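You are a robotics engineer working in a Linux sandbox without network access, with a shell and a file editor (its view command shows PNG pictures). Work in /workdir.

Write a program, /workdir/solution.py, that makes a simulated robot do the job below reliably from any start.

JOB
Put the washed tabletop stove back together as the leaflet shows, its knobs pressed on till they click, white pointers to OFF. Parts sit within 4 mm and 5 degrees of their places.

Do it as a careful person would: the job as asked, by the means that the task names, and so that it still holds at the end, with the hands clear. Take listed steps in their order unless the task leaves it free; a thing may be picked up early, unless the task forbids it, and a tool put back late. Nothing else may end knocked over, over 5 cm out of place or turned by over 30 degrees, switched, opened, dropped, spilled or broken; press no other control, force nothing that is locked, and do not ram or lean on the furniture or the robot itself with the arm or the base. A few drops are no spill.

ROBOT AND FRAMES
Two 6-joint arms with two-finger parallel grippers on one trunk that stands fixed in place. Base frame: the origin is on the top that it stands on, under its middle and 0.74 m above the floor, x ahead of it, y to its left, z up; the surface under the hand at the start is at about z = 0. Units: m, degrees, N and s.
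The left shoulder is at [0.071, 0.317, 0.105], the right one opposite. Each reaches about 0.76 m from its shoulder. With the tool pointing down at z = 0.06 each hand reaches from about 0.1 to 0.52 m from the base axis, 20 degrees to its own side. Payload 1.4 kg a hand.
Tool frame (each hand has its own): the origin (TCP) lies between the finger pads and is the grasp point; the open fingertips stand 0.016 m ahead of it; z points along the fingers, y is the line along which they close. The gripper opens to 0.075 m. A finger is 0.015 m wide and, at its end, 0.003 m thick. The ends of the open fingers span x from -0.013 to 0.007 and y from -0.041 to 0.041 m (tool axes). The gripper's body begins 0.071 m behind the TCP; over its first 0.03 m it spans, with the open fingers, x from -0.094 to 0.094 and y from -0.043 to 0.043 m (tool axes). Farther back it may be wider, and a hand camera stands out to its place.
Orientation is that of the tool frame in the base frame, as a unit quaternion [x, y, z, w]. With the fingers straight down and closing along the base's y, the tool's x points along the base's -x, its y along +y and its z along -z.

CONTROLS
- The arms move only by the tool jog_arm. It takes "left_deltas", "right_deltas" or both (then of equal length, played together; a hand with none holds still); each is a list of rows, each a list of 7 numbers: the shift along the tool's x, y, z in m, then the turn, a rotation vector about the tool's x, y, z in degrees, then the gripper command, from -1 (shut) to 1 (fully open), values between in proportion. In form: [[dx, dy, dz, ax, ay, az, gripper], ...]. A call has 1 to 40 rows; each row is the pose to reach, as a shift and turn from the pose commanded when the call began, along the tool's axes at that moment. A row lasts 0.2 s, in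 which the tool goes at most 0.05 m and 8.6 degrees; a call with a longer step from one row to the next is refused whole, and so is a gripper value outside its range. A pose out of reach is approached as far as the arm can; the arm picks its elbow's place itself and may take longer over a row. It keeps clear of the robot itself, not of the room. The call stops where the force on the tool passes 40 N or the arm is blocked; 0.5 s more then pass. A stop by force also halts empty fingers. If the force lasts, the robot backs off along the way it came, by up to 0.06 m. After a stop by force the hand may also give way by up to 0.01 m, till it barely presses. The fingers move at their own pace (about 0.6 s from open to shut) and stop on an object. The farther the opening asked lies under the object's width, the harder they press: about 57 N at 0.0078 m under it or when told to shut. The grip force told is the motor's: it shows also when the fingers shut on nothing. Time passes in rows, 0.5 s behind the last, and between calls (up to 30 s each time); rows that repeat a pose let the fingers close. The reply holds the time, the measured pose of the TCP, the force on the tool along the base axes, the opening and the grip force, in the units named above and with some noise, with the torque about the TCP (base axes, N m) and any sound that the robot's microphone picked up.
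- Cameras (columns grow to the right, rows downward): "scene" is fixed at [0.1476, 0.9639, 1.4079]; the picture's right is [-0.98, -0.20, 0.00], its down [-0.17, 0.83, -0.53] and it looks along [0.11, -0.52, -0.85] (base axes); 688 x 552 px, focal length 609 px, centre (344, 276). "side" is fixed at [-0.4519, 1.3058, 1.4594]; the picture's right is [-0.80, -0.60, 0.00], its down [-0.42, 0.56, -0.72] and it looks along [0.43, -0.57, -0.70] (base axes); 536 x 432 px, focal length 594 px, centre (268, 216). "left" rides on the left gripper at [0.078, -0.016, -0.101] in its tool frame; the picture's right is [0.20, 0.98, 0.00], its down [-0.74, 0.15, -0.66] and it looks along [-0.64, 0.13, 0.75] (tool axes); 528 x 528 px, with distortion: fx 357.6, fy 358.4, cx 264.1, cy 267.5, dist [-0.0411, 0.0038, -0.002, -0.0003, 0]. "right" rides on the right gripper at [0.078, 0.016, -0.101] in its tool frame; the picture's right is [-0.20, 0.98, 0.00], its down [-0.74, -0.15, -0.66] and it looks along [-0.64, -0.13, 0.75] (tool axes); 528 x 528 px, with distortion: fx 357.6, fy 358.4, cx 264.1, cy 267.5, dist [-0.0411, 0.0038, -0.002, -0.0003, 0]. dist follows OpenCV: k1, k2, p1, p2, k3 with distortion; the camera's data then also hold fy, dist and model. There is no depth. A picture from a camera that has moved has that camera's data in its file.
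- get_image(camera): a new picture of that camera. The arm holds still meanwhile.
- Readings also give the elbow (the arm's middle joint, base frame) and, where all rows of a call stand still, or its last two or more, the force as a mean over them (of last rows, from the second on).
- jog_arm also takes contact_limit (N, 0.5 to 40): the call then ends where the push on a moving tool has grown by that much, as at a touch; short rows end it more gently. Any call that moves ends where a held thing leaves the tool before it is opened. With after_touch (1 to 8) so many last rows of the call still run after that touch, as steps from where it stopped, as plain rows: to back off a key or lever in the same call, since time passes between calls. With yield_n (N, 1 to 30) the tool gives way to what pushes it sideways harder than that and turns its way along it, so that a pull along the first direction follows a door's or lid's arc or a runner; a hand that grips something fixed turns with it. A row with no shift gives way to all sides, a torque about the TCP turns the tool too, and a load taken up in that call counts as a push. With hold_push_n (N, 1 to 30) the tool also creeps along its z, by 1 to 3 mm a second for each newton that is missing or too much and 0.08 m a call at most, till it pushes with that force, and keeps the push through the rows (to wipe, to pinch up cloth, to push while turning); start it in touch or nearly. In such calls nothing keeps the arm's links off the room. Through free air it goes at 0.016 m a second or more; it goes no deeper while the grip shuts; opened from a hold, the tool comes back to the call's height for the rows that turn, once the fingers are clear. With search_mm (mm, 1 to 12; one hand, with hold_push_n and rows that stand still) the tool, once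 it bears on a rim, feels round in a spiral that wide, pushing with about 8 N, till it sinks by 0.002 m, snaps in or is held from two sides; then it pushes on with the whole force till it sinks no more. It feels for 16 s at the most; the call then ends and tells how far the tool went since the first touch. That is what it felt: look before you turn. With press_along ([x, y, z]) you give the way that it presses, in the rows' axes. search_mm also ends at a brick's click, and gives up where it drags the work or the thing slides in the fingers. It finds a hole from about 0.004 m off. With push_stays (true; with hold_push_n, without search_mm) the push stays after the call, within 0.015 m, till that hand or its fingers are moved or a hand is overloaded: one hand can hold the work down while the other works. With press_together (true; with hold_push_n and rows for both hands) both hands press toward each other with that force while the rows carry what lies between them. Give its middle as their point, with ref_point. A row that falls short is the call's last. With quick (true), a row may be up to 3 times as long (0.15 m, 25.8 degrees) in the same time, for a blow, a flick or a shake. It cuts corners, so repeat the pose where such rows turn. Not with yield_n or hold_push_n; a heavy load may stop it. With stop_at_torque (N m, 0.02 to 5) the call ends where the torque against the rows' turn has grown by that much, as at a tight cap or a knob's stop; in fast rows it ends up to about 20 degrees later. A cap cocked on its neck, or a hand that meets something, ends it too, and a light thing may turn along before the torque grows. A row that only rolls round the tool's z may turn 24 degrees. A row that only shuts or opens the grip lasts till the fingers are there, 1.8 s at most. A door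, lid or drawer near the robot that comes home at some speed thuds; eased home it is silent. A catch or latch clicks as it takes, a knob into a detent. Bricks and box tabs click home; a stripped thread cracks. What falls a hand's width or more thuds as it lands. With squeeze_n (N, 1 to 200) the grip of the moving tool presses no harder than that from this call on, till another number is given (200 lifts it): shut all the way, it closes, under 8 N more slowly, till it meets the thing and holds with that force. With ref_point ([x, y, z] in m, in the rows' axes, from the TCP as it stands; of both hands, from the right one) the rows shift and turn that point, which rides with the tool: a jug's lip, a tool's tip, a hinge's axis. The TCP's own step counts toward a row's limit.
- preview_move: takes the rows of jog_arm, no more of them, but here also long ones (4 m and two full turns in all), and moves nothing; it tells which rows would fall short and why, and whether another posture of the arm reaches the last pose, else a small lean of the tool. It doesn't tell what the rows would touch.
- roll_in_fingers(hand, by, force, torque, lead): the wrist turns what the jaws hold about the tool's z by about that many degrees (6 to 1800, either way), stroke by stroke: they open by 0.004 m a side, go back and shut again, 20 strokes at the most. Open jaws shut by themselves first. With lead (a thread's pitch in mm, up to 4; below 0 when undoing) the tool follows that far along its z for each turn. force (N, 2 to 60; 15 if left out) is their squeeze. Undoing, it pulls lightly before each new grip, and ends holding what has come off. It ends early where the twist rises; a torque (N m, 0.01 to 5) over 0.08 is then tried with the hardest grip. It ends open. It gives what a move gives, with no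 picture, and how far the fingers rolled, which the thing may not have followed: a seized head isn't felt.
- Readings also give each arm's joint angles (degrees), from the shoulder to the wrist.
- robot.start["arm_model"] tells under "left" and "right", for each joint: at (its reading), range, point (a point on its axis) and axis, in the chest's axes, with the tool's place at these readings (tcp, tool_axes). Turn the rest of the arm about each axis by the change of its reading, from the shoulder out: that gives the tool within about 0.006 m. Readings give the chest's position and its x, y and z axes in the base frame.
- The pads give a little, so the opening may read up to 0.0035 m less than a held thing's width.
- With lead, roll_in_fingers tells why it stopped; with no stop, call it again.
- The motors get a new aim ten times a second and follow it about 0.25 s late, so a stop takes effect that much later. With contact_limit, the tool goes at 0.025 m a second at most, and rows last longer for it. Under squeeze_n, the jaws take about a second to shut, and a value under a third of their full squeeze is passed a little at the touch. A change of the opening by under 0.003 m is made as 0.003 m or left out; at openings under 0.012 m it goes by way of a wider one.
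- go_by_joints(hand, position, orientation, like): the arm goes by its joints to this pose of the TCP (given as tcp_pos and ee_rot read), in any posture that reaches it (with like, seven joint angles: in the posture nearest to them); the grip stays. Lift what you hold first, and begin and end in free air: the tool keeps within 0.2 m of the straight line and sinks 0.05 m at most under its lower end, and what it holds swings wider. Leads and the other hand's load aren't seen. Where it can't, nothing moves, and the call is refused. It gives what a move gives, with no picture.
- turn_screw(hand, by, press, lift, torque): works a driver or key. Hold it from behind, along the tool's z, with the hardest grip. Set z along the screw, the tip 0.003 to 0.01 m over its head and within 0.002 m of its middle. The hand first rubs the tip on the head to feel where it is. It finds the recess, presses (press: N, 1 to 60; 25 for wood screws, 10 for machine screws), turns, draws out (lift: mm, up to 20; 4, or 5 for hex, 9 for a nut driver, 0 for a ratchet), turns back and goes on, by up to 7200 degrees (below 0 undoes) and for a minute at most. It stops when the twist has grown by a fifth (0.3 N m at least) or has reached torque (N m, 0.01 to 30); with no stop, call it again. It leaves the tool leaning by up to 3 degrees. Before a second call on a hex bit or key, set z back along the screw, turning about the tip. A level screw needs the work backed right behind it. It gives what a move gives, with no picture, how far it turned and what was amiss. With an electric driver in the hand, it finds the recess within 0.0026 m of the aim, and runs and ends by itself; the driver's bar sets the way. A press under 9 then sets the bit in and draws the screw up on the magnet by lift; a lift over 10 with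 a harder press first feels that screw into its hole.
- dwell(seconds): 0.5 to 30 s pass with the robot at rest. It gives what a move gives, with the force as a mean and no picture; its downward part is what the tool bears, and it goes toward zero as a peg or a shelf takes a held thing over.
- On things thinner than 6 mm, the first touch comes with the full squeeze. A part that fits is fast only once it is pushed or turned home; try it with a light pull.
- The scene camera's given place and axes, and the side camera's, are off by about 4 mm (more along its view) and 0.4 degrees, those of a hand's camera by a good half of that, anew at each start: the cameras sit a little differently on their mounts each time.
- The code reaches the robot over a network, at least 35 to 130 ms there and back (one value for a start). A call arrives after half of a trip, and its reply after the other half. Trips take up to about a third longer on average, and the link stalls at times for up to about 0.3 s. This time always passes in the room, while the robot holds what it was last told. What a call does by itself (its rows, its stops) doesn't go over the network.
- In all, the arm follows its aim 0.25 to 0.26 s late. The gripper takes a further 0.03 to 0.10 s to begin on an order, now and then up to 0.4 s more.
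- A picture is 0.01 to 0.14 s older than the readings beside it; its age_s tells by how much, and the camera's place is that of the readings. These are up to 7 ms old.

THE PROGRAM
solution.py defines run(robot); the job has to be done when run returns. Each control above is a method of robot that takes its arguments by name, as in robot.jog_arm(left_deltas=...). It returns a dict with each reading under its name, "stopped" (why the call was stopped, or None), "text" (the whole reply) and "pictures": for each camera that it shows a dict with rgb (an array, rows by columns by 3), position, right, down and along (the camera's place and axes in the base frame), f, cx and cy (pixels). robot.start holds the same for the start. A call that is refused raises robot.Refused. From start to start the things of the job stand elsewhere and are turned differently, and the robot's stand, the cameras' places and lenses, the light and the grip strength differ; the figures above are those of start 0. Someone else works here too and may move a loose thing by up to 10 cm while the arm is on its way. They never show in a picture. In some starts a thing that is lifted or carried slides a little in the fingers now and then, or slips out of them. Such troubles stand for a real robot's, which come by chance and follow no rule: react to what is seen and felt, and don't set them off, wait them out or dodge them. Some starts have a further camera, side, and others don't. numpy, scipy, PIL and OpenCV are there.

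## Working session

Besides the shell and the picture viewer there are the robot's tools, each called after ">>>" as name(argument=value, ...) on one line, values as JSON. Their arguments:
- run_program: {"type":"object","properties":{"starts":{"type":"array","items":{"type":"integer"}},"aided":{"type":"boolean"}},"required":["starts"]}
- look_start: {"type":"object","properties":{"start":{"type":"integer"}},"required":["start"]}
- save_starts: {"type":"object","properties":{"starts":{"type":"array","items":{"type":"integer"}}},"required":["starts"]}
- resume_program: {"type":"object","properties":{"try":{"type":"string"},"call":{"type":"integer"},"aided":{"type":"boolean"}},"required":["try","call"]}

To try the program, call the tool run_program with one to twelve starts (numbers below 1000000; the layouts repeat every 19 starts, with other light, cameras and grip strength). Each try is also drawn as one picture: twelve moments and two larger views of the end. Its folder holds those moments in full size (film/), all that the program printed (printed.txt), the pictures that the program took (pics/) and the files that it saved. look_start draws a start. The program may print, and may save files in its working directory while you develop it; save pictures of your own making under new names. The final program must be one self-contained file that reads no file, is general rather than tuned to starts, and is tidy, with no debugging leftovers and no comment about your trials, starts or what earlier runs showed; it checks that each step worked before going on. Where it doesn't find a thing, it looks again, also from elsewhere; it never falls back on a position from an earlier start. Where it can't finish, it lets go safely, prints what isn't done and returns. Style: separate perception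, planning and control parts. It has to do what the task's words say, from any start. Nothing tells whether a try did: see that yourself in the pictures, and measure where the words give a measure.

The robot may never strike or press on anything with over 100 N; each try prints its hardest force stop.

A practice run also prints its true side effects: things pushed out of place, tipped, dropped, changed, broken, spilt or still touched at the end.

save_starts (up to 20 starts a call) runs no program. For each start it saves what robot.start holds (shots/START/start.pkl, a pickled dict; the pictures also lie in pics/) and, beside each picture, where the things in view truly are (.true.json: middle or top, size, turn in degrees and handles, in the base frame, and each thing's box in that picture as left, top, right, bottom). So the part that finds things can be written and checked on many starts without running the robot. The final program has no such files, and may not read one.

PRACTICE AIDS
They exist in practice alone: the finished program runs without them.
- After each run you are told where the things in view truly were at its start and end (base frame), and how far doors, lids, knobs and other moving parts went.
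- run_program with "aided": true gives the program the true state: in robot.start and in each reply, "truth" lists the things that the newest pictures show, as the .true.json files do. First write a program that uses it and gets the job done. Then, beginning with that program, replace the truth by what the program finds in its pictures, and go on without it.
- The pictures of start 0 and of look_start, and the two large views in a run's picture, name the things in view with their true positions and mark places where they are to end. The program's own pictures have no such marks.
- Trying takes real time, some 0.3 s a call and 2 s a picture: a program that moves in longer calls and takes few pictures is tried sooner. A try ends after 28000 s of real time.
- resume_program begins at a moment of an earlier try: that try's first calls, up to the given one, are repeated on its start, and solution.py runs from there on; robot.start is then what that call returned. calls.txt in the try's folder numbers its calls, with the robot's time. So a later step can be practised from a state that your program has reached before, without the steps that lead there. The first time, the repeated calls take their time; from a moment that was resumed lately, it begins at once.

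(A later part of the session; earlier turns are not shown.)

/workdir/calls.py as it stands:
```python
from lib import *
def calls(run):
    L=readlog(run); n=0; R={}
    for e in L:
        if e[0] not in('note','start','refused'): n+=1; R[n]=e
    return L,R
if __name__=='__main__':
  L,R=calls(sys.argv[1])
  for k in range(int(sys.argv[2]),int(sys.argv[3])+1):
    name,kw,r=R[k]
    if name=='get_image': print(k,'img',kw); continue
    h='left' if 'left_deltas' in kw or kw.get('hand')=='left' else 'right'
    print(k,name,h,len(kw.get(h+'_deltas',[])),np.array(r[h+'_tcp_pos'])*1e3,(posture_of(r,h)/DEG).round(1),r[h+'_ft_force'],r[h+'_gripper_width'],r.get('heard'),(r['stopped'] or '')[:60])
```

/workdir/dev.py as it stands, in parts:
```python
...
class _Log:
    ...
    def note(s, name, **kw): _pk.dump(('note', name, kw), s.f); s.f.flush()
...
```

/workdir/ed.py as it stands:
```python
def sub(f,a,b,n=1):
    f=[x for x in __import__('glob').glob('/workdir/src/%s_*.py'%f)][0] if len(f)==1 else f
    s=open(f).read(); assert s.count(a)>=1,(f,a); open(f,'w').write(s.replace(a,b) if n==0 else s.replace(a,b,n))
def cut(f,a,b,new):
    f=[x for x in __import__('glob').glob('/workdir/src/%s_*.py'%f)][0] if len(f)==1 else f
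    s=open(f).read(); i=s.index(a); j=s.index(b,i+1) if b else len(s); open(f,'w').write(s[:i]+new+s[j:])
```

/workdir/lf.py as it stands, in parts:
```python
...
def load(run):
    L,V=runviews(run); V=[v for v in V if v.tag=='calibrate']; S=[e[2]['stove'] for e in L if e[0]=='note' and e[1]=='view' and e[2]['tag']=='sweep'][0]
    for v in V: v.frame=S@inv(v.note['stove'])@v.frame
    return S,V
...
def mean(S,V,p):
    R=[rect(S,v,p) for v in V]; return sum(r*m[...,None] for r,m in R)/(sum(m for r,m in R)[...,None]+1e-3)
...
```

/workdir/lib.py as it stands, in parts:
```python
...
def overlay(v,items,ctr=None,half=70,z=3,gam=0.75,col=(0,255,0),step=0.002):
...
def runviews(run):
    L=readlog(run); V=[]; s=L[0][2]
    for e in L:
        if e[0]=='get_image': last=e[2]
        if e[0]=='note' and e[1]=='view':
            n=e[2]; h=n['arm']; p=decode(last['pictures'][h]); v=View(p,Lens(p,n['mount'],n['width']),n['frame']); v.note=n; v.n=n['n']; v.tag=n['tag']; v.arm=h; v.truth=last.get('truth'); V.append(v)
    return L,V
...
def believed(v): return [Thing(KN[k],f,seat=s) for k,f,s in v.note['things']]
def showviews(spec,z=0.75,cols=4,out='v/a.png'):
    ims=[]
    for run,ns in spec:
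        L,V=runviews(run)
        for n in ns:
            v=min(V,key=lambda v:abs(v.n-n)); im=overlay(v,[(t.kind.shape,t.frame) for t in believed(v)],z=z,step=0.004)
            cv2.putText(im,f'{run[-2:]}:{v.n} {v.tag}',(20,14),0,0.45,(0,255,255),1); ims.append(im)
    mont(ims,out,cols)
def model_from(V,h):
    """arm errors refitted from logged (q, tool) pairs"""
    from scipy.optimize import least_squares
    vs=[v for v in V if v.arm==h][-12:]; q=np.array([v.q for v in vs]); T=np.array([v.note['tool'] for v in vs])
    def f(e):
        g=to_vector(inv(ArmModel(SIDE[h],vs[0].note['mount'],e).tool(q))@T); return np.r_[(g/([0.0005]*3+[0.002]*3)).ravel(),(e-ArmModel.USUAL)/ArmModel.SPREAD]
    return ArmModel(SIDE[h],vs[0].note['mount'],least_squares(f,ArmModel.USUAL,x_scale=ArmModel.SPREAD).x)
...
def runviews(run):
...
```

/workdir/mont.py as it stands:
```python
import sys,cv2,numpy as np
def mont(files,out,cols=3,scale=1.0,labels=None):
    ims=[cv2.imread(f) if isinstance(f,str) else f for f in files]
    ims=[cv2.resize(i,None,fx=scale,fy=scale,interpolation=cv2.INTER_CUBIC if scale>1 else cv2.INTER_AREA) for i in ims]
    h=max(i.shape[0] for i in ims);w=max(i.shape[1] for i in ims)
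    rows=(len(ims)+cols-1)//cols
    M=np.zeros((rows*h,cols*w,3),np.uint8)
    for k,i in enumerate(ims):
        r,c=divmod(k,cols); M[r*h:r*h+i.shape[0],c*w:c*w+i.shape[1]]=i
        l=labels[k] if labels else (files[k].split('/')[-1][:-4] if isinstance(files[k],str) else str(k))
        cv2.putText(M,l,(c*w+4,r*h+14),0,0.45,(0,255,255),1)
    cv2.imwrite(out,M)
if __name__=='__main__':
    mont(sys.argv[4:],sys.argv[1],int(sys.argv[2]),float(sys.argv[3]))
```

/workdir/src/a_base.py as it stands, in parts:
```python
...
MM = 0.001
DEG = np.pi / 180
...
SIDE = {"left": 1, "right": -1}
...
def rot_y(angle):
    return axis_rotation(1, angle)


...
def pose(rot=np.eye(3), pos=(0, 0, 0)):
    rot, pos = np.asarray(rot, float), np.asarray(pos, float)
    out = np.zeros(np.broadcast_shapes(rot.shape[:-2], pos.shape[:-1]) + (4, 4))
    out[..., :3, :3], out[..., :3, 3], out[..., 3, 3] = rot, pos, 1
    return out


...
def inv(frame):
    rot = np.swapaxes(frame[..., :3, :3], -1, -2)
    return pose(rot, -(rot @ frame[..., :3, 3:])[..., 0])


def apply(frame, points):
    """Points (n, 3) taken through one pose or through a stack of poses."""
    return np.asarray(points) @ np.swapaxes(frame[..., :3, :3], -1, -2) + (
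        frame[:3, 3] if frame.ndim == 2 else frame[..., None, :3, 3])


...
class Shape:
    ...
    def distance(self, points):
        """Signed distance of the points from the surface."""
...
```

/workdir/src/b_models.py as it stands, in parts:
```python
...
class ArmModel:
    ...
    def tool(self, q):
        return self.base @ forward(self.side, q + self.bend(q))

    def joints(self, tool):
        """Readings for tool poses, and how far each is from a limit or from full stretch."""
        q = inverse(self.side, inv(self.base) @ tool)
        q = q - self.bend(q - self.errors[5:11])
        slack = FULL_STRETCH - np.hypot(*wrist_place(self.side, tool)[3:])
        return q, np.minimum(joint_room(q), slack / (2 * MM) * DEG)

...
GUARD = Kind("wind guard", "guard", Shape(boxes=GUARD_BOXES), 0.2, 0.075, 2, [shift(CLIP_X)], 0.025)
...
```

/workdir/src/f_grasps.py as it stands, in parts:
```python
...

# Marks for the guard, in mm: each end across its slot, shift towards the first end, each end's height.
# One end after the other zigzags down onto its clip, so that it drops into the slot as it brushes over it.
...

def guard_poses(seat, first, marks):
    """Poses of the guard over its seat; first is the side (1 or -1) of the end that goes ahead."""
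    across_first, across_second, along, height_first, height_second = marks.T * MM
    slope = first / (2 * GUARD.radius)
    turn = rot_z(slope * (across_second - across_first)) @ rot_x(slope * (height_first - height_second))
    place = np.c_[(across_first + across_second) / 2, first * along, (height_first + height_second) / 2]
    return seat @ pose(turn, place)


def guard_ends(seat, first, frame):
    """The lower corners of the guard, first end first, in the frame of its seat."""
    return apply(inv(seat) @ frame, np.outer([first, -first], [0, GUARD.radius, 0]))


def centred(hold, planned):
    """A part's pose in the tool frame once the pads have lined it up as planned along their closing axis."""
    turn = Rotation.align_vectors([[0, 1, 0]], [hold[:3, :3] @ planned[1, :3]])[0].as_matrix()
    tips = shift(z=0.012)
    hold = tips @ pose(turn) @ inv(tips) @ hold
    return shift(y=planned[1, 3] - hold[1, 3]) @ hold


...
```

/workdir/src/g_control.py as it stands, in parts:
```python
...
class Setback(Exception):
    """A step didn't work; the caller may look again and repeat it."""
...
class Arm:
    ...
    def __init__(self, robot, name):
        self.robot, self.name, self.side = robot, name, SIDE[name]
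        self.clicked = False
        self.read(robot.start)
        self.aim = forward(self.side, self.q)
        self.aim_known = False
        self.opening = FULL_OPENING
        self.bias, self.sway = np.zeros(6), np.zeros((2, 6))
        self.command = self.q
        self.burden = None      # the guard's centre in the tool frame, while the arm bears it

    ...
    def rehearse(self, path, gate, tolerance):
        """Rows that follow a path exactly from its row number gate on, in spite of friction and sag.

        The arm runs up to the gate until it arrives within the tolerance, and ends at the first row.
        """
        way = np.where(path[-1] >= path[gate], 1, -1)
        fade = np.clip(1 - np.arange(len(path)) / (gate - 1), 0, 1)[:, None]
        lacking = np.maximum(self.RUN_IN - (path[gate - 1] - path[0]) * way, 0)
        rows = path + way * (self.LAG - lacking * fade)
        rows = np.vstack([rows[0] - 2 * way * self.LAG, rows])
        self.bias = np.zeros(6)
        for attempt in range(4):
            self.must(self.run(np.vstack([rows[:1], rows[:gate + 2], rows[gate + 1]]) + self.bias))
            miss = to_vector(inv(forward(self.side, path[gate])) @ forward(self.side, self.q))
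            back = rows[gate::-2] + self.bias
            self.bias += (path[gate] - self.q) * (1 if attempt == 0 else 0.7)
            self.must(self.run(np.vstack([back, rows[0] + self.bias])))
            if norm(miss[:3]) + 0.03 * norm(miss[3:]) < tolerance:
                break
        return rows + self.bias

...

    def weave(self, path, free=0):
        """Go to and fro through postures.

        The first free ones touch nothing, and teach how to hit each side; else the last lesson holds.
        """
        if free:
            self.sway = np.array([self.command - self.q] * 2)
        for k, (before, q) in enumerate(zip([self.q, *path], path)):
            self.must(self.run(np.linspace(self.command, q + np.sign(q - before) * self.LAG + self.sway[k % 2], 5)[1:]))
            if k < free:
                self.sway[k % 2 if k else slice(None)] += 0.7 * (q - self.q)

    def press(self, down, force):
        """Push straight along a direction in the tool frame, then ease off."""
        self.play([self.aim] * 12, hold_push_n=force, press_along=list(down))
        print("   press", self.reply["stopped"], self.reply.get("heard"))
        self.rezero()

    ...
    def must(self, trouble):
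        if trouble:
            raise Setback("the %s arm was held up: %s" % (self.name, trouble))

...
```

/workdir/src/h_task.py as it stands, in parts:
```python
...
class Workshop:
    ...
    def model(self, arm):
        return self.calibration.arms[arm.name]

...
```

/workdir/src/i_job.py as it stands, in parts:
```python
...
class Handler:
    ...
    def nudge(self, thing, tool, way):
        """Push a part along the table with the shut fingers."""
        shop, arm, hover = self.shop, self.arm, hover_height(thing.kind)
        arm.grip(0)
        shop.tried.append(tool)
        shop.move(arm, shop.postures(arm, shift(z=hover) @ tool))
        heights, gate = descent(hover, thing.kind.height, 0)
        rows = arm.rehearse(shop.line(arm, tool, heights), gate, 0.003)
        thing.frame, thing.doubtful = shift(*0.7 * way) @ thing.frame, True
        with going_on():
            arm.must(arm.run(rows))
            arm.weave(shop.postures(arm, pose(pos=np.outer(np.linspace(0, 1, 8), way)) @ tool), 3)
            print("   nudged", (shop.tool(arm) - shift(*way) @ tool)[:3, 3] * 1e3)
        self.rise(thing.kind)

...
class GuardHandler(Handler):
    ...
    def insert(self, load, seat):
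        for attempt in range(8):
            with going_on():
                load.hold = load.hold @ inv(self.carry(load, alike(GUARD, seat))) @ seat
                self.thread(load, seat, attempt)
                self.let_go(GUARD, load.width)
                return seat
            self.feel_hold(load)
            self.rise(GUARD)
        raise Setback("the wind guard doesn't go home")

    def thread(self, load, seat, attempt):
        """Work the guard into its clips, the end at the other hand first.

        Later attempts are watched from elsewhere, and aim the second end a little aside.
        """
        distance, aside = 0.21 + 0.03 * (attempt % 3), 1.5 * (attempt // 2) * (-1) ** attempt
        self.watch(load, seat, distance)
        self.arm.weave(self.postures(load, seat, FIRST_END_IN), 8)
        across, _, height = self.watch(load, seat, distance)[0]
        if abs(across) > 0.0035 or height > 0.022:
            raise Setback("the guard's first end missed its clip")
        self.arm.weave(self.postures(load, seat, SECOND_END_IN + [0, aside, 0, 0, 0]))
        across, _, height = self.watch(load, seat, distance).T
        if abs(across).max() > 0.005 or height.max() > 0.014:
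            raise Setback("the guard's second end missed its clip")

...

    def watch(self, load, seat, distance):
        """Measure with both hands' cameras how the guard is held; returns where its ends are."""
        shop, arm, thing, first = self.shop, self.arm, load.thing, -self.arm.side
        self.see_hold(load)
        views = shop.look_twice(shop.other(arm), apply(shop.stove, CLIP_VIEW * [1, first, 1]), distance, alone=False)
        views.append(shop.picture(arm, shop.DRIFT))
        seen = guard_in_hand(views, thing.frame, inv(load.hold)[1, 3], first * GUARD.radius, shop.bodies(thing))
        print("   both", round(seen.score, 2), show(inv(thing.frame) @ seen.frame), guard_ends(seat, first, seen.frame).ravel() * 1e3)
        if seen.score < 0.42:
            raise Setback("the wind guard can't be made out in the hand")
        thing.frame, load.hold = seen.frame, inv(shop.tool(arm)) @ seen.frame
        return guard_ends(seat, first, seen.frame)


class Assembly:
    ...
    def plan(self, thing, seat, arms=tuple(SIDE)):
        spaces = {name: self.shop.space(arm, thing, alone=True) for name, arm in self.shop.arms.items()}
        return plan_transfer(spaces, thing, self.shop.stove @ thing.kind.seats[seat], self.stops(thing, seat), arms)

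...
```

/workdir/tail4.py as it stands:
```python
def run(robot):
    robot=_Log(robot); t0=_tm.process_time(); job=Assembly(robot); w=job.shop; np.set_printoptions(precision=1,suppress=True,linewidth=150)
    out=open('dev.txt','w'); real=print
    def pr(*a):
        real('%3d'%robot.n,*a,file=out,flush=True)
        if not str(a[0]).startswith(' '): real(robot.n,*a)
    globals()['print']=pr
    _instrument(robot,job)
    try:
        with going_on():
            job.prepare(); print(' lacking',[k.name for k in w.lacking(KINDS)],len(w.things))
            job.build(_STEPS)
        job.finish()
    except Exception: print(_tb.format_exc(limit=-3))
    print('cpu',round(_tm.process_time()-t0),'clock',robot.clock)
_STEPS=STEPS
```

```bash
cd /workdir; export OMP_NUM_THREADS=1; cat > g10.py <<'E'
from calls import *
np.set_printoptions(precision=1,suppress=True,linewidth=190)
run=sys.argv[1]; L,V=runviews(run); _,R=calls(run)
runs={e[2]['n']:e[2] for e in L if e[0]=='note' and e[1]=='run'}
for n0 in map(int,sys.argv[2:]):
    k=[i for i,v in enumerate(V) if v.n==n0][0]; v=V[k]; h=v.arm; M=model_from(V[:k+1],h); S=v.note['stove']; seat=S@GUARD.seats[0]
    last=[n for n in range(n0+1,V[k+1].n) if n in runs and runs[n]['arm']==h]
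    g=[t for t in believed(V[k+1]) if t.kind is GUARD][0]; hold=inv(M.tool(runs[last[-1]]['q']))@g.frame; first=-SIDE[h]
    print('grip at',inv(hold)[:3,3]*1e3,'tool z in guard',inv(hold)[:3,2]*100)
    for n in last:
            r=R[n][2]; a=guard_ends(seat,first,M.tool(runs[n]['last'])@hold)*1e3; b=guard_ends(seat,first,M.tool(runs[n]['q'])@hold)*1e3
            print(n,'cmd',a[:,::2].ravel(),'is',b[:,::2].ravel(),'F',r[h+'_ft_force'],'T',r[h+'_wrist_torque'],'dq',(runs[n]['last']-runs[n]['q'])/DEG)
E
python3 g10.py 026_start317 536 562;  python3 g10.py 026_start319 573
```

```text
grip at [-0.5 29.4 74.5] tool z in guard [ -0.9 -41.  -91.2]
537 cmd [10.2 32.8  4.5 45.7] is [ 7.4 41.3  5.  47.6] F [0.3, -0.5, -2.5] T [0.02, -0.05, 0.03] dq [ 0.2  0.8 -0.4  0.4 -0.9 -0.3]
538 cmd [-1.1 33.1 -1.9 48.7] is [ 0.9 36.7 -0.4 47.2] F [6.1, -0.2, -0.2] T [0.04, 0.01, 0.01] dq [-0.1 -0.9  1.  -0.6 -0.8 -0.1]
539 cmd [ 4.6 29.3  5.  45.9] is [ 3.4 36.5  3.6 48. ] F [-0.8, 0.4, -3.0] T [0.07, 0.0, 0.0] dq [ 0.1  1.1 -0.7  0.4 -0.7  0.1]
540 cmd [-4.1 31.7 -4.  48.6] is [-3.2 34.9 -1.7 46.5] F [5.7, 1.0, -0.3] T [-0.01, 0.01, -0.02] dq [-0.1 -0.6  0.6 -0.2 -0.8 -0.3]
541 cmd [ 4.5 27.1  4.9 44.6] is [ 2.9 32.5  4.3 45.8] F [-4.1, -0.3, -4.0] T [0.06, -0.09, 0.02] dq [ 0.   0.9 -0.7  0.5 -0.6 -0.1]
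542 cmd [-4.2 29.6 -5.1 47.8] is [-4.6 32.  -2.8 45.8] F [6.7, 0.2, 0.0] T [0.01, 0.0, -0.04] dq [-0.2 -1.   1.  -0.7 -0.7 -0.6]
543 cmd [ 4.7 25.7  4.1 43.8] is [ 2.4 32.4  3.8 45.7] F [-8.3, -0.7, -6.5] T [0.03, -0.07, -0.01] dq [-0.1  0.8 -0.5  0.2 -0.7 -0.4]
544 cmd [-3.3 27.7 -5.5 46.4] is [-1.2 32.2 -3.7 45.1] F [5.0, 1.1, -0.1] T [0.02, 0.01, -0.01] dq [-0.3 -0.5  0.6 -0.2 -0.8 -0.3]
545 cmd [ 5.3 22.5  3.7 41.9] is [ 5.4 28.9  2.7 44.1] F [-4.8, 0.5, -4.1] T [0.05, -0.09, -0.02] dq [-0.2  1.1 -0.8  0.5 -0.6 -0. ]
546 cmd [-4.8 23.8 -5.2 44.4] is [-2.5 26.8 -4.3 41.9] F [5.1, 0.6, -0.9] T [0.02, 0.03, -0.01] dq [-0.4 -0.6  0.5 -0.2 -0.8 -0.2]
547 cmd [ 5.2 19.8  3.7 40.4] is [ 4.5 25.5  3.3 41.3] F [-5.8, 0.1, -5.6] T [0.02, -0.04, 0.04] dq [-0.1  0.7 -0.6  0.4 -0.7 -0.2]
548 cmd [-4.8 21.  -5.2 42.8] is [-0.7 24.9 -2.7 40.6] F [5.1, 0.3, -0.9] T [0.0, 0.01, 0.01] dq [-0.3 -0.7  0.7 -0.1 -0.9 -0.1]
549 cmd [ 5.2 17.   3.7 38.8] is [ 3.8 24.6  1.4 41.6] F [-4.4, 0.5, -5.0] T [0.01, -0.03, 0.01] dq [-0.1  1.1 -0.6  0.1 -0.7 -0. ]
550 cmd [-4.8 18.3 -5.2 41.3] is [ 0.3 24.5 -2.  39.2] F [4.9, 1.2, 0.5] T [-0.01, -0.06, 0.01] dq [-0.3 -0.7  0.8  0.  -1.2 -0.1]
551 cmd [ 5.2 14.3  3.7 37.2] is [ 4.6 24.6  1.7 39.3] F [-5.6, 0.5, -4.8] T [0.01, -0.06, -0.05] dq [-0.2  1.  -0.5  0.1 -1.1  0. ]
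552 cmd [-4.8 15.6 -5.2 39.7] is [-1.  23.  -2.9 38.3] F [4.9, 0.9, 0.1] T [-0.03, 0.04, 0.03] dq [-0.3 -0.8  1.1 -0.4 -1.3 -0.1]
553 cmd [ 5.2 11.6  3.7 35.6] is [ 0.2 19.5  0.7 37.1] F [-7.7, 0.9, -6.2] T [-0.03, -0.02, -0.06] dq [-0.   0.9 -0.7 -0.1 -0.9 -0.3]
554 cmd [-4.8 12.9 -5.2 38.1] is [-0.8 18.1 -2.1 35.7] F [5.2, 0.4, -0.8] T [-0.03, -0.01, 0.01] dq [-0.3 -0.9  1.  -0.2 -1.1 -0.2]
555 cmd [ 5.2  8.8  3.7 34.1] is [ 1.5 17.3 -0.7 35. ] F [-9.0, 0.6, -6.7] T [-0.02, -0.01, -0.08] dq [-0.2  1.1 -1.   0.  -1.1 -0.1]
556 cmd [-4.8 10.1 -5.2 36.5] is [-0.3 13.1 -2.2 34.8] F [5.6, 0.8, -0.7] T [-0.02, 0.01, 0.0] dq [-0.3 -0.9  1.  -0.2 -0.7 -0.1]
557 cmd [ 7.3  2.   4.3 33.2] is [ 0.6  9.7  0.1 33.6] F [-8.6, 1.1, -6.8] T [0.06, -0.01, -0.08] dq [-0.3  1.2 -1.2 -0.  -1.1 -0.6]
grip at [-1.  28.6 74.6] tool z in guard [ -0.4 -40.9 -91.2]
563 cmd [ 4.4  5.3  1.9 34.4] is [ 1.   9.  -0.2 36.5] F [-4.2, 3.0, -4.5] T [0.01, -0.01, -0.15] dq [-0.5  1.1 -0.9  0.  -0.2 -0.8]
564 cmd [-4.2 12.6 -3.5 35. ] is [ 0.1  7.7 -1.1 34. ] F [8.7, 0.4, 0.8] T [0.2, -0.06, 0.07] dq [ 0.1 -0.7  0.5  0.1  0.6  0.3]
565 cmd [ 4.4  9.6  3.  30.3] is [ 1.3  9.2  0.1 35.5] F [-4.7, 1.5, -4.1] T [0.09, 0.0, -0.08] dq [-0.1  1.  -0.4 -0.4  0.8 -0.1]
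566 cmd [-4.2 12.3 -3.5 32.1] is [ 1.3  7.7 -0.7 32.8] F [6.4, -0.7, -0.3] T [0.15, -0.02, 0.03] dq [ 0.  -0.7  0.8 -0.   0.8  0.4]
567 cmd [ 4.4  9.4  3.  27.4] is [ 0.6  6.8 -0.2 31.8] F [-5.3, 1.4, -4.8] T [0.15, -0.02, -0.07] dq [-0.   1.1 -0.7 -0.2  1.  -0.2]
568 cmd [-4.2 12.1 -3.5 29.2] is [ 1.3  5.1  0.2 29.5] F [7.1, -1.7, 0.1] T [0.17, 0.01, 0.09] dq [ 0.  -0.7  0.7  0.2  1.1  0.3]
569 cmd [ 4.4  9.1  3.  24.5] is [ 1.5  5.2  0.6 28.4] F [-7.5, 1.9, -5.9] T [0.21, -0.04, 0.05] dq [-0.1  1.  -0.8  0.   1.2 -0.2]
570 cmd [-4.2 11.8 -3.5 26.2] is [ 0.7  4.3  0.1 26.3] F [5.1, -0.4, -0.3] T [0.2, 0.01, 0.09] dq [ 0.1 -0.7  0.6  0.3  1.1  0.2]
571 cmd [ 4.4  8.9  2.9 21.6] is [ 1.2  4.7 -0.4 26.1] F [-7.1, 1.3, -5.7] T [0.25, -0.02, -0.05] dq [-0.   1.3 -1.   0.1  1.3 -0.1]
572 cmd [-4.2 11.5 -3.5 23.3] is [ 0.6  5.1 -0.1 25.4] F [-0.4, -1.3, -2.3] T [0.38, -0.06, 0.05] dq [ 0.3 -0.2  0.4  0.5  1.3  0.5]
573 cmd [ 4.4  8.6  2.9 18.6] is [ 2.1  4.2  0.5 25. ] F [1.2, -0.3, 0.1] T [0.35, 0.03, -0.06] dq [ 0.   1.  -0.3 -0.4  1.6 -0. ]
574 cmd [-4.3 11.2 -3.6 20.4] is [ 1.6  6.2  0.9 25.3] F [4.4, -0.2, 1.1] T [0.54, 0.04, 0.04] dq [ 0.2 -0.4  1.3 -0.2  1.5  0.4]
575 cmd [ 4.4  8.4  2.9 15.7] is [ 2.6  5.7  0.5 24.2] F [-5.7, 0.6, -1.8] T [0.45, -0.09, -0.03] dq [ 0.2  1.7 -0.7  0.1  1.7  0.2]
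576 cmd [-4.3 11.  -3.6 17.4] is [ 1.4  8.8  1.  24.4] F [5.3, -2.5, 1.8] T [0.61, 0.02, 0.03] dq [ 0.2 -0.2  1.5 -0.4  1.4  0.4]
577 cmd [ 4.4  8.1  2.9 12.8] is [ 1.8  8.2  1.  23.2] F [-4.7, 0.6, -1.8] T [0.51, -0.04, 0.02] dq [ 0.2  1.8 -0.5 -0.2  1.6 -0. ]
578 cmd [-4.3 10.7 -3.6 14.5] is [ 1.8 11.2  1.1 22.1] F [6.7, -0.7, 3.8] T [0.63, 0.02, 0.09] dq [0.2 0.3 1.  0.  1.1 0.4]
579 cmd [ 1.9 -2.3  0.3 -0.1] is [ 2.5 11.2  1.2 16.8] F [-4.7, 0.0, 1.0] T [0.55, -0.02, -0.01] dq [ 0.1  2.   1.1 -1.2  0.6  0.1]
580 cmd [-2.5 -9.1 -1.8 -8.8] is [ 1.8 17.7  1.7 10.4] F [3.4, 0.6, 8.7] T [0.64, 0.17, 0.07] dq [ 0.3  1.9  2.1 -1.5 -0.9  0.5]
grip at [  0.3 -32.9  53.7] tool z in guard [ -1.6  54.4 -83.9]
574 cmd [ 2.8  2.8  2.2 33.3] is [-0.6  9.3  3.6 36.9] F [-5.7, -5.5, -4.9] T [0.1, 0.0, 0.11] dq [ 0.4  0.9 -0.4 -0.4  0.5  1. ]
575 cmd [-7.  19.5 -6.3 38. ] is [-1.5  7.8 -3.2 33.2] F [-0.1, -0.7, -3.1] T [-0.18, -0.03, -0.09] dq [ 0.7 -1.1  0.2 -0.4 -0.3  0.5]
576 cmd [ 3.1  5.4  5.1 29.1] is [ 1.6  8.5  1.  34.6] F [-4.4, -3.1, -4.1] T [-0.18, 0.04, -0.09] dq [-0.1  1.6 -1.5  0.2 -0.7 -0.3]
577 cmd [-7.  19.2 -6.3 35. ] is [-1.1  8.2 -2.8 31.9] F [5.4, 2.6, 0.2] T [-0.15, 0.0, -0.01] dq [ 0.6 -1.   0.5 -0.6 -0.6  0.5]
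578 cmd [ 3.1  5.1  5.1 26.1] is [ 1.7  6.   1.6 30.9] F [-4.7, -2.7, -3.9] T [-0.15, 0.0, -0.06] dq [-0.1  1.4 -1.5  0.1 -0.8 -0.2]
579 cmd [-7.  19.  -6.3 32.1] is [-1.5  5.7 -2.3 28.9] F [-1.1, -0.7, -3.7] T [-0.14, -0.05, 0.0] dq [ 0.5 -1.2  0.6 -0.7 -0.8  0.6]
580 cmd [ 3.1  4.9  5.1 23.2] is [ 1.6  5.4  1.2 29.1] F [-1.1, 0.4, -2.4] T [-0.29, 0.02, -0.09] dq [-0.2  1.  -0.7 -0.5 -0.9 -0.2]
581 cmd [-3.7 15.9 -5.1 30.3] is [-1.2  6.2 -3.7 28.2] F [6.0, 4.1, -0.1] T [-0.17, 0.01, 0.06] dq [ 0.3 -1.3  1.3 -1.3 -0.3  0.3]
582 cmd [ 3.2  4.7  5.1 20.3] is [ 1.   7.7  1.1 27.9] F [-0.9, -1.2, -2.1] T [-0.14, 0.02, 0.04] dq [-0.3  0.9 -0.1 -0.9 -0.8 -0.3]
583 cmd [-3.7 15.7 -5.1 27.4] is [-0.3  8.4 -0.7 26.4] F [6.7, 3.4, 1.2] T [-0.19, 0.04, 0.02] dq [ 0.4 -1.6  1.9 -1.5 -0.2  0.7]
584 cmd [ 3.2  4.4  5.1 17.4] is [ 2.2  9.   1.3 23.4] F [-6.7, -4.3, -4.0] T [-0.21, 0.01, -0.02] dq [-0.1  1.4 -1.  -0.  -0.6 -0.4]
585 cmd [-3.7 15.4 -5.1 24.4] is [ 0.  12.8 -0.8 22. ] F [7.0, 3.5, 0.5] T [-0.25, 0.04, 0.07] dq [ 0.6 -0.4  0.   0.1  0.2  0.7]
586 cmd [ 3.2  4.2  5.1 14.5] is [ 2.6 12.1  3.4 21.1] F [-5.5, -3.7, -4.8] T [-0.05, -0.06, 0.01] dq [ 0.1  1.2 -0.4 -0.4 -0.1  0. ]
587 cmd [-3.7 15.1 -5.  21.5] is [-0.2 13.9  0.6 20.8] F [5.3, 1.7, -1.0] T [-0.03, -0.05, 0.07] dq [ 0.5 -0.7  0.9 -0.5  0.2  0.9]
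588 cmd [ 3.3  3.9  5.1 11.5] is [ 2.7 12.7  2.  19.5] F [-3.6, -1.8, -1.9] T [-0.16, -0.05, -0.01] dq [-0.2  1.8 -1.1  0.2 -0.6 -0.4]
589 cmd [-3.7 14.8 -5.  18.5] is [-0.2 14.9  0.2 18.9] F [6.1, 1.1, 0.5] T [0.04, -0.05, 0.05] dq [ 0.5 -0.8  1.3 -0.9  0.2  0.8]
590 cmd [1.8 5.4 3.5 5.4] is [ 3.  16.2  1.6 16.7] F [4.4, 2.8, 4.3] T [-0.22, 0.04, -0.02] dq [-0.2  0.6  1.5 -1.5 -0.6 -0.5]
591 cmd [-0.6  4.6  0.8  0.4] is [ 2.6 21.6  2.7 11.8] F [1.4, 2.2, 3.5] T [-0.26, 0.1, -0.11] dq [-0.1  0.3  2.3 -1.3 -0.  -0.3]
```

```bash
cd /workdir; export OMP_NUM_THREADS=1; awk '$1>=300 && $1<=352' runs/026_start305/dev.txt | cut -c1-120; grep -A14 inspect runs/026_start305/dev.txt | cut -c1-100; python3 - <<'E'
from lib import *
L,V=runviews('026_start305')
vs=[v for v in V if 310<=v.n<=350]; print([(v.n,v.tag) for v in vs])
ims=[]
for v in vs[:9]:
    im=overlay(v,[],z=0.8); cv2.putText(im,f'{v.n} {v.tag}',(20,14),0,0.45,(0,255,255),1); ims.append(im)
mont(ims,'v/a.png',3)
E
```

```text
302    rests 0.89 [ 0.7 -1.4 -0.3  0.1  0.2  0.1]
306    under 0.83 [ 1.1  1.4 -0.3  0.1  0.  -0. ]
306  > small flame cover 0 right final cost 0.3 lean 8 
310    reach [1.4 0.2 0.1]
312    width 0.0394
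314    hold 0.9 [ 0.2 -0.6 -0.3  0.3  0.  -0. ]
315   STOP 315 stopped in row 8 (right hand): the held thing left the tool; the commanded pose is now the measured one
315 Setback: the right arm was held up: stopped in row 8 (right hand): the held thing left the tool; the commanded pose 
325    under 0.87 [ 0.7  0.6 -0.3  0.1  0.1 -0. ]
325  > small flame cover 0 right final cost 3.4 lean 12 
331    reach [0.3 0.6 0.6]
333    width 0.0396
335    hold 0.79 [-2.  -0.3  0.2  0.2 -0.2 -0. ]
337    hold 0.92 [ 1.1  0.4 -0.2 -0.3  0.   0. ]
337    seat [-1.4  1.  -0.1] [-1.1  1.4  0.2]
346    down [-0.9 -0.5  1.7 -0.   0.2 -0.1]
346    down [-0.9 -0.5  1.7 -0.   0.2 -0.1]
350    rests 0.89 [-0.9 -0.9  1.6  0.4 -0.1  0. ]
696    inspect
699    rests 0.87 [ 0.3  0.2 -0.2 -0.5  0.6  0.8]
699    rests 0.91 [-0.3  0.  -0.  -0.7  0.7  0. ]
699    rests 0.76 [-2.1  1.2 -0.2 -0.4  0.5  0. ]
699    rests 0.84 [ 0.4  1.  -0.3 -0.2 -1.3 -1.9]
702    rests 0.93 [-0.4  0.1  1.6 -0.3 -0.6 -0.1]
702    rests 0.81 [-1.4  0.5 -0.   0.2 -0.   0.2]
711    guard 0.65 [-4.3 -0.5 -1.2 -0.2  4.3 -0.2]
714    rests 0.86 [ 0.4 -0.5 -0.2  0.5 -1.1  1. ]
716    rests 0.81 [-0.1 -1.   0.  -0.2  1.1 -0. ]
716    rests 0.77 [-1.1 -1.4  0.3 -0.1  0.3 -0.5]
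717 The stove is back together.
717 cpu 174 clock 1712.7
[(314, 'see_hold'), (321, 'look_at'), (323, 'look_at'), (325, 'hover_over'), (335, 'see_hold'), (337, 'see_hold'), (350, 'transfer')]
```

View /workdir/v/a.png

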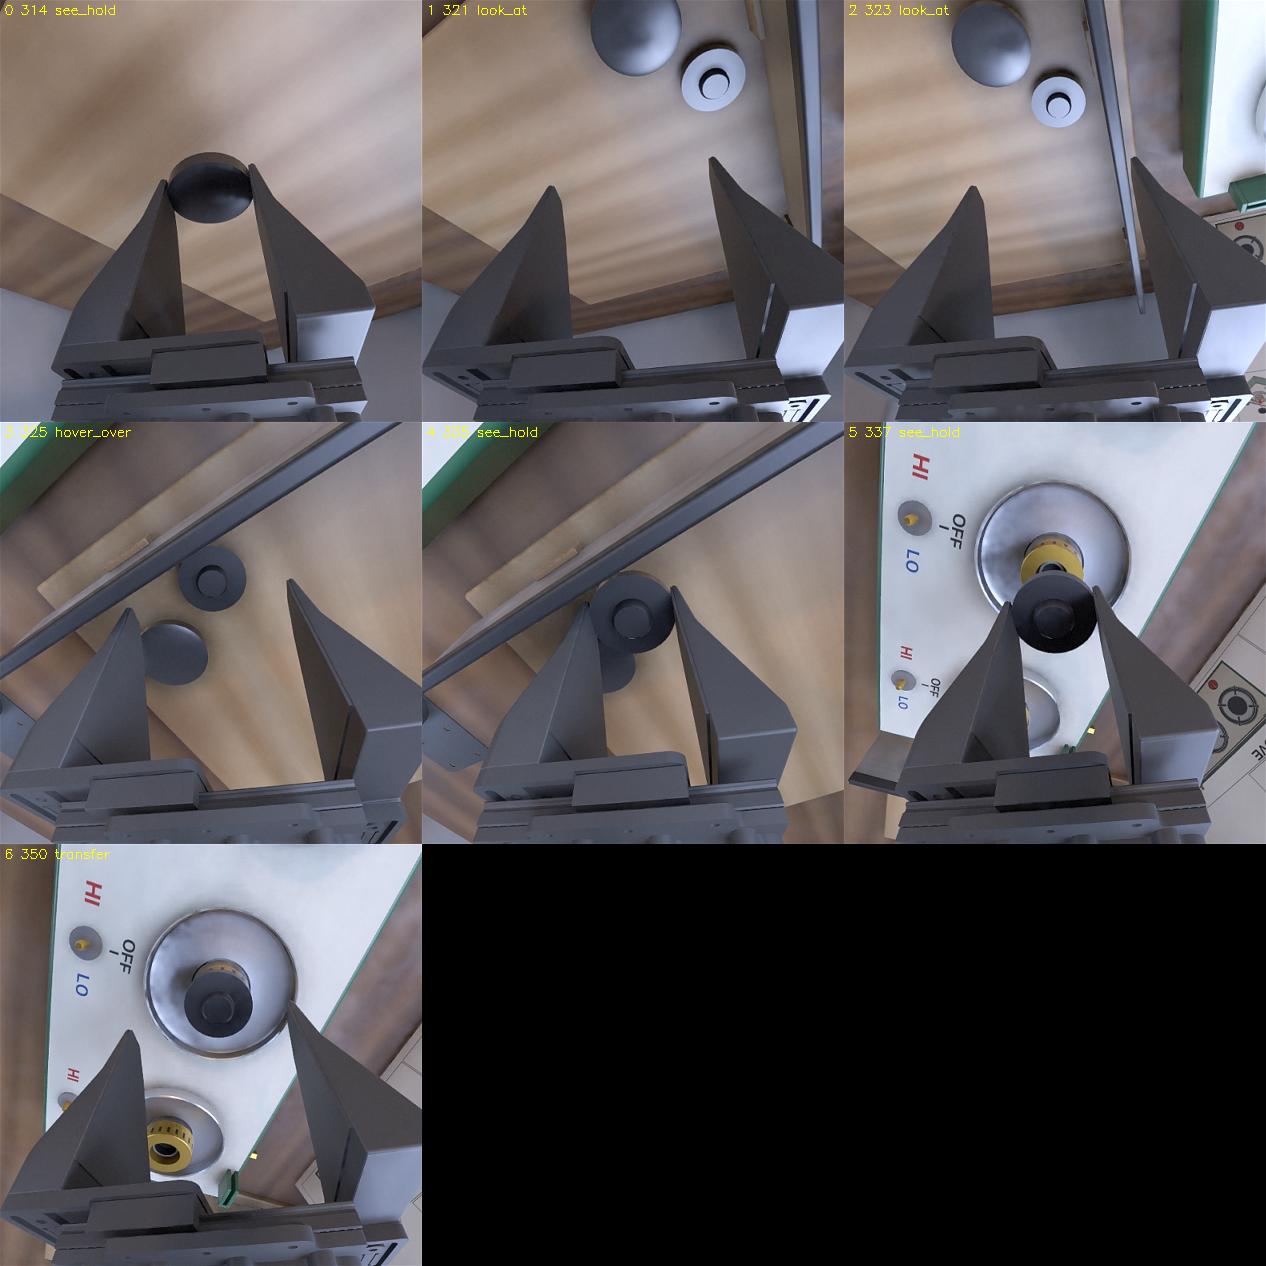

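```bash
cd /workdir; export OMP_NUM_THREADS=1; for f in runs/0{15,16,17,18,19,20,24,25,26}_*/dev.txt; do awk -v f=$f '/ > /{last=$0} /Setback.*(left the tool|has slipped)/{print f, last, "|", $1}' $f 2>/dev/null| cut -c6-120; done; ls -d runs/0{16,18,20,26}_* | wc -l; python3 - <<'E'
from lib import *
L,V=runviews('026_start312')
vs=[v for v in V if 183<=v.n<=250]; print([(v.n,v.tag) for v in vs])
ims=[]
for v in vs[:12]:
    im=overlay(v,[],z=0.6); cv2.putText(im,f'{v.n} {v.tag}',(20,14),0,0.45,(0,255,255),1); ims.append(im)
mont(ims,'v/a.png',4)
E
```

```text
016_start58/dev.txt  75  > drip bowl 0 right final cost 3.3 lean 12 | 84
016_start70/dev.txt 127  > drip bowl 1 right final cost 3.6 lean 24 | 140
017_start71/dev.txt  79  > wind guard 0 right final cost 5.5 lean 30 | 87
019_start70/dev.txt  81  > wind guard 0 right final cost 8.4 lean 30 | 89
020_start136/dev.txt 639  > wind guard 0 right final cost 2.2 lean 8 | 645
025_start205/dev.txt 105  > small flame ring 0 left final cost 0.7 lean 0  | 114
026_start305/dev.txt 306  > small flame cover 0 right final cost 0.3 lean 8  | 315
026_start309/dev.txt 308  > large flame cover 0 right final cost 1.3 lean 16  | 315
026_start312/dev.txt 162  > drip bowl 2 right final cost 1.8 lean 0  | 185
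026_start314/dev.txt 310  > large flame cover 0 right stop cost 5.3 lean 0  | 319
44
[(191, 'look_at'), (193, 'look_at'), (195, 'sweep'), (197, 'sweep'), (199, 'sweep'), (201, 'sweep'), (203, 'sweep'), (205, 'sweep'), (208, 'sweep'), (210, 'sweep'), (212, 'sweep'), (214, 'sweep'), (216, 'sweep'), (218, 'sweep'), (220, 'look_at'), (223, 'look_at'), (225, 'look_at'), (227, 'sweep'), (229, 'sweep'), (231, 'sweep'), (233, 'sweep'), (235, 'sweep'), (237, 'sweep'), (240, 'sweep'), (242, 'sweep'), (244, 'sweep'), (246, 'sweep'), (248, 'sweep'), (250, 'sweep')]
```

View /workdir/v/a.png

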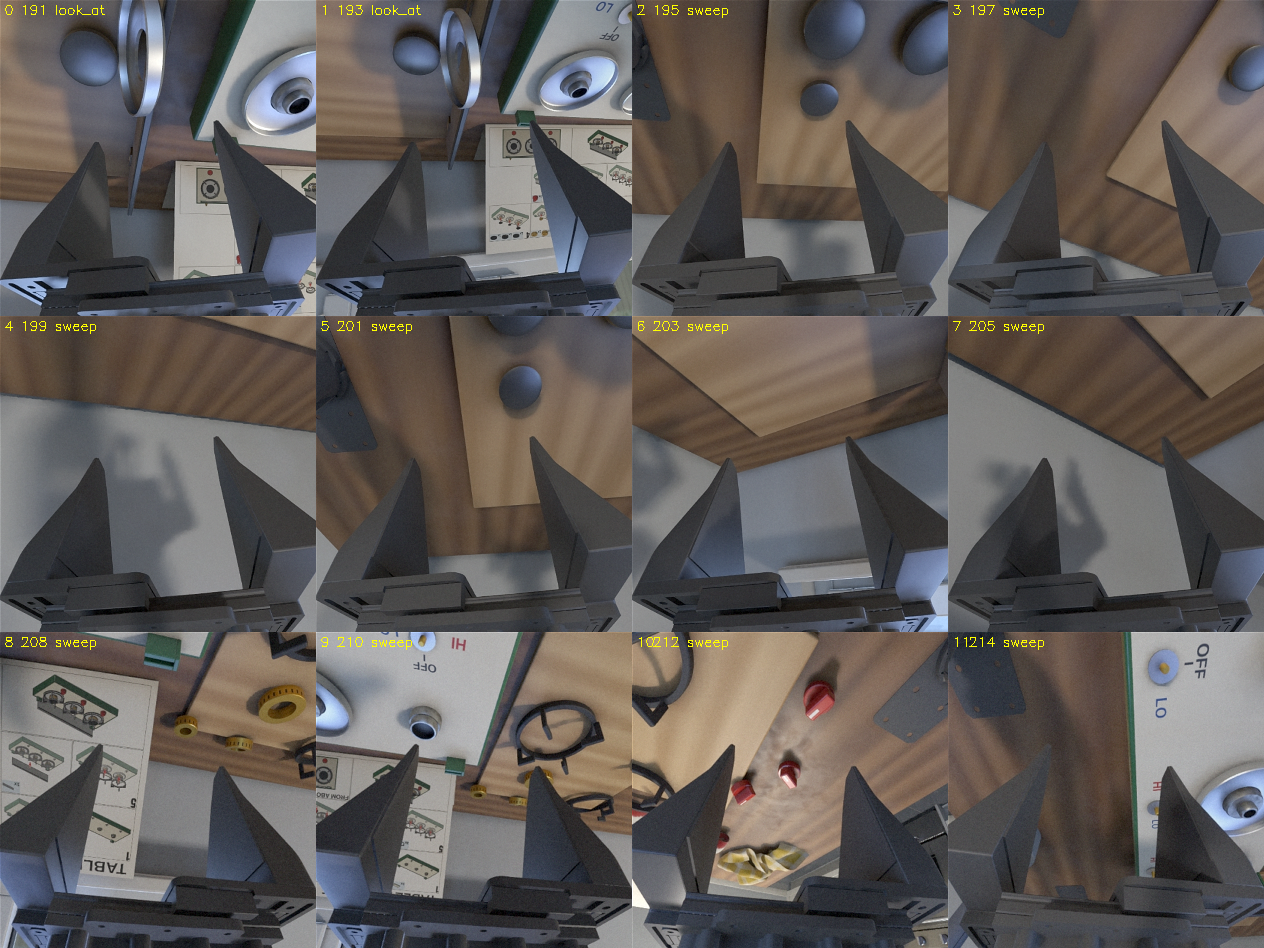

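```bash
cd /workdir; export OMP_NUM_THREADS=1; cp -r src src_026; cat > e1.py <<'E'
from ed import *
cut('g','    def weave(self, path, free=0):','    def press(','''    def stroke(self, before, q, lead):
        """Go straight from one posture to the next, aiming ahead of it by a lead and by each joint's lag."""
        self.must(self.run(np.linspace(self.command, q + np.sign(q - before) * self.LAG + lead, 5)[1:]))

    def creep(self, path, free):
        """Go through postures one by one. The first free ones touch nothing, and teach how far the joints trail."""
        lead = self.command - self.q
        for k, (before, q) in enumerate(zip([self.q, *path], path)):
            self.stroke(before, q, lead)
            lead += 0.7 * (q - self.q) * (k < free)

''')
sub('g','self.bias, self.sway = np.zeros(6), np.zeros((2, 6))','self.bias = np.zeros(6)')
sub('i','arm.weave(shop.postures','arm.creep(shop.postures')
cut('f','# Marks for the guard, in mm','def guard_poses','''# Marks give the guard's pose over its seat, in mm: each end across its slot, the shift towards the first end,
# and each end's height.
MARKS_SPAN = np.array([[3.3, 3.3, -6, 40, 46], [3.3, 3.3, 4, 0, 0]])


@dataclasses.dataclass
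class Brushing:
    """How one end of the guard is worked into its clip, in marks."""
    end: int            # 0 for the first end, 1 for the second
    start: list
    swing: list         # to either side
    free: list          # the marks in which nothing holds the guard before that end touches
    home: list          # where it goes once it has dropped in


FIRST_END = Brushing(0, [0, 0, -6, 41, 42], [3.3, 3.3, 0, 0, 0], [1, 1, 1, 1, 1], [[0, 0, -5, 8, 38]])
SECOND_END = Brushing(1, [0, 0, 4.5, 10, 38], [0, 3.3, 0, 0, 0], [1, 1, 0, 1, 1], [[0, 0, 3, 4, 7], [0, 0, 1, -3, -3]])


''')
cut('f','def guard_ends(seat','def centred','''def guard_marks(seat, first, frame):
    """The marks of a pose of the guard."""
    across, along, height = apply(inv(seat) @ frame, np.outer([first, -first], [0, GUARD.radius, 0])).T / MM
    return np.r_[across, first * along.mean(), height]


''')
cut('i','    def thread(self, load, seat, attempt):','    def watch(','''    def thread(self, load, seat, distance):
        """Work the guard into its clips, the end at the other hand first; that hand watches from a distance."""
        arm, marks = self.arm, self.watch(load, seat, distance)
        leads = np.array([arm.command - arm.q] * 2)
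        arm.stroke(arm.q, self.postures(load, seat, [np.r_[marks[:3], 44, 46]])[0], leads[0])
        self.brush(load, seat, FIRST_END, leads)
        marks = self.watch(load, seat, distance)
        if abs(marks[0]) > 3.5 or marks[3] > 22:
            raise Setback("the guard's first end missed its clip")
        self.brush(load, seat, SECOND_END, leads)
        marks = self.watch(load, seat, distance)
        if abs(marks[:2]).max() > 5 or marks[3:].max() > 14:
            raise Setback("the guard's second end missed its clip")

    def brush(self, load, seat, plan, leads):
        """Zigzag one end down onto its clip, and brush to and fro with a light push until it drops into the slot.

        The leads, one for each side, are corrected by what each stroke misses.
        """
        arm, centre, k, before = self.arm, np.array(plan.start, float), 3 + plan.end, self.arm.q
        for side in [0, 1] * 16:
            aim = centre + np.multiply(plan.swing, 1 - 2 * side)
            q = self.postures(load, seat, [aim])[0]
            arm.stroke(before, q, leads[side])
            before, marks = q, guard_marks(seat, -arm.side, self.shop.tool(arm) @ load.hold)
            print("   brush", aim, marks, arm.reply[arm.name + "_wrist_torque"])
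            if marks[k] < 17:
                break
            reached = np.where(plan.free if marks[k] > 29 else [1, 1, 0, 0, 0], marks, aim)
            leads[side] += 0.6 * np.nan_to_num(q - self.postures(load, seat, [reached])[0])
            centre[k] = max(centre[k] - 1.5, marks[k] - 5)
        else:
            raise Setback("the guard doesn't drop into its clip")
        for q in self.postures(load, seat, plan.home):
            arm.stroke(before, q, leads.mean(0))

    def postures(self, load, seat, marks):
        """Postures that take the guard through marks; it leans a little if the arm can't reach the clips otherwise."""
        frames = guard_poses(seat, -self.arm.side, np.vstack([MARKS_SPAN, marks]))
        for lean in np.array([0, -1.5, -3, -4.5]) * DEG:
            path, room = self.shop.model(self.arm).joints(frames @ pose(rot_y(lean)) @ inv(load.hold))
            if room[:2].min() > 0 and np.isfinite(path).all():
                return path[2:]
        raise Setback("the clips are out of the %s arm's reach" % self.arm.name)

''')
sub('i','0.6 * np.nan_to_num(q - self.postures(load, seat, [reached])[0])','0.6 * (q - self.postures(load, seat, [reached])[0])')
sub('i','self.thread(load, seat, attempt)','self.thread(load, seat, 0.21 + 0.03 * (attempt % 3))')
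sub('i','guard_ends(seat, first, seen.frame).ravel() * 1e3)','guard_marks(seat, first, seen.frame))')
sub('i','return guard_ends(seat, first, seen.frame)','return guard_marks(seat, first, seen.frame)')
sub('i','how the guard is held; returns where its ends are.','how the guard is held; returns its marks.')
E
python3 e1.py; cat only_guard.py; ./build.sh dev.py tail4.py only_guard.py; sed -n '/def guard_poses/,/^def centred/p' src/f_grasps.py
```

```text
_STEPS=[[GUARD]]
2815 solution.py
def guard_poses(seat, first, marks):
    """Poses of the guard over its seat; first is the side (1 or -1) of the end that goes ahead."""
    across_first, across_second, along, height_first, height_second = marks.T * MM
    slope = first / (2 * GUARD.radius)
    turn = rot_z(slope * (across_second - across_first)) @ rot_x(slope * (height_first - height_second))
    place = np.c_[(across_first + across_second) / 2, first * along, (height_first + height_second) / 2]
    return seat @ pose(turn, place)


def guard_marks(seat, first, frame):
    """The marks of a pose of the guard."""
    across, along, height = apply(inv(seat) @ frame, np.outer([first, -first], [0, GUARD.radius, 0])).T / MM
    return np.r_[across, first * along.mean(), height]


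def centred(hold, planned):
```

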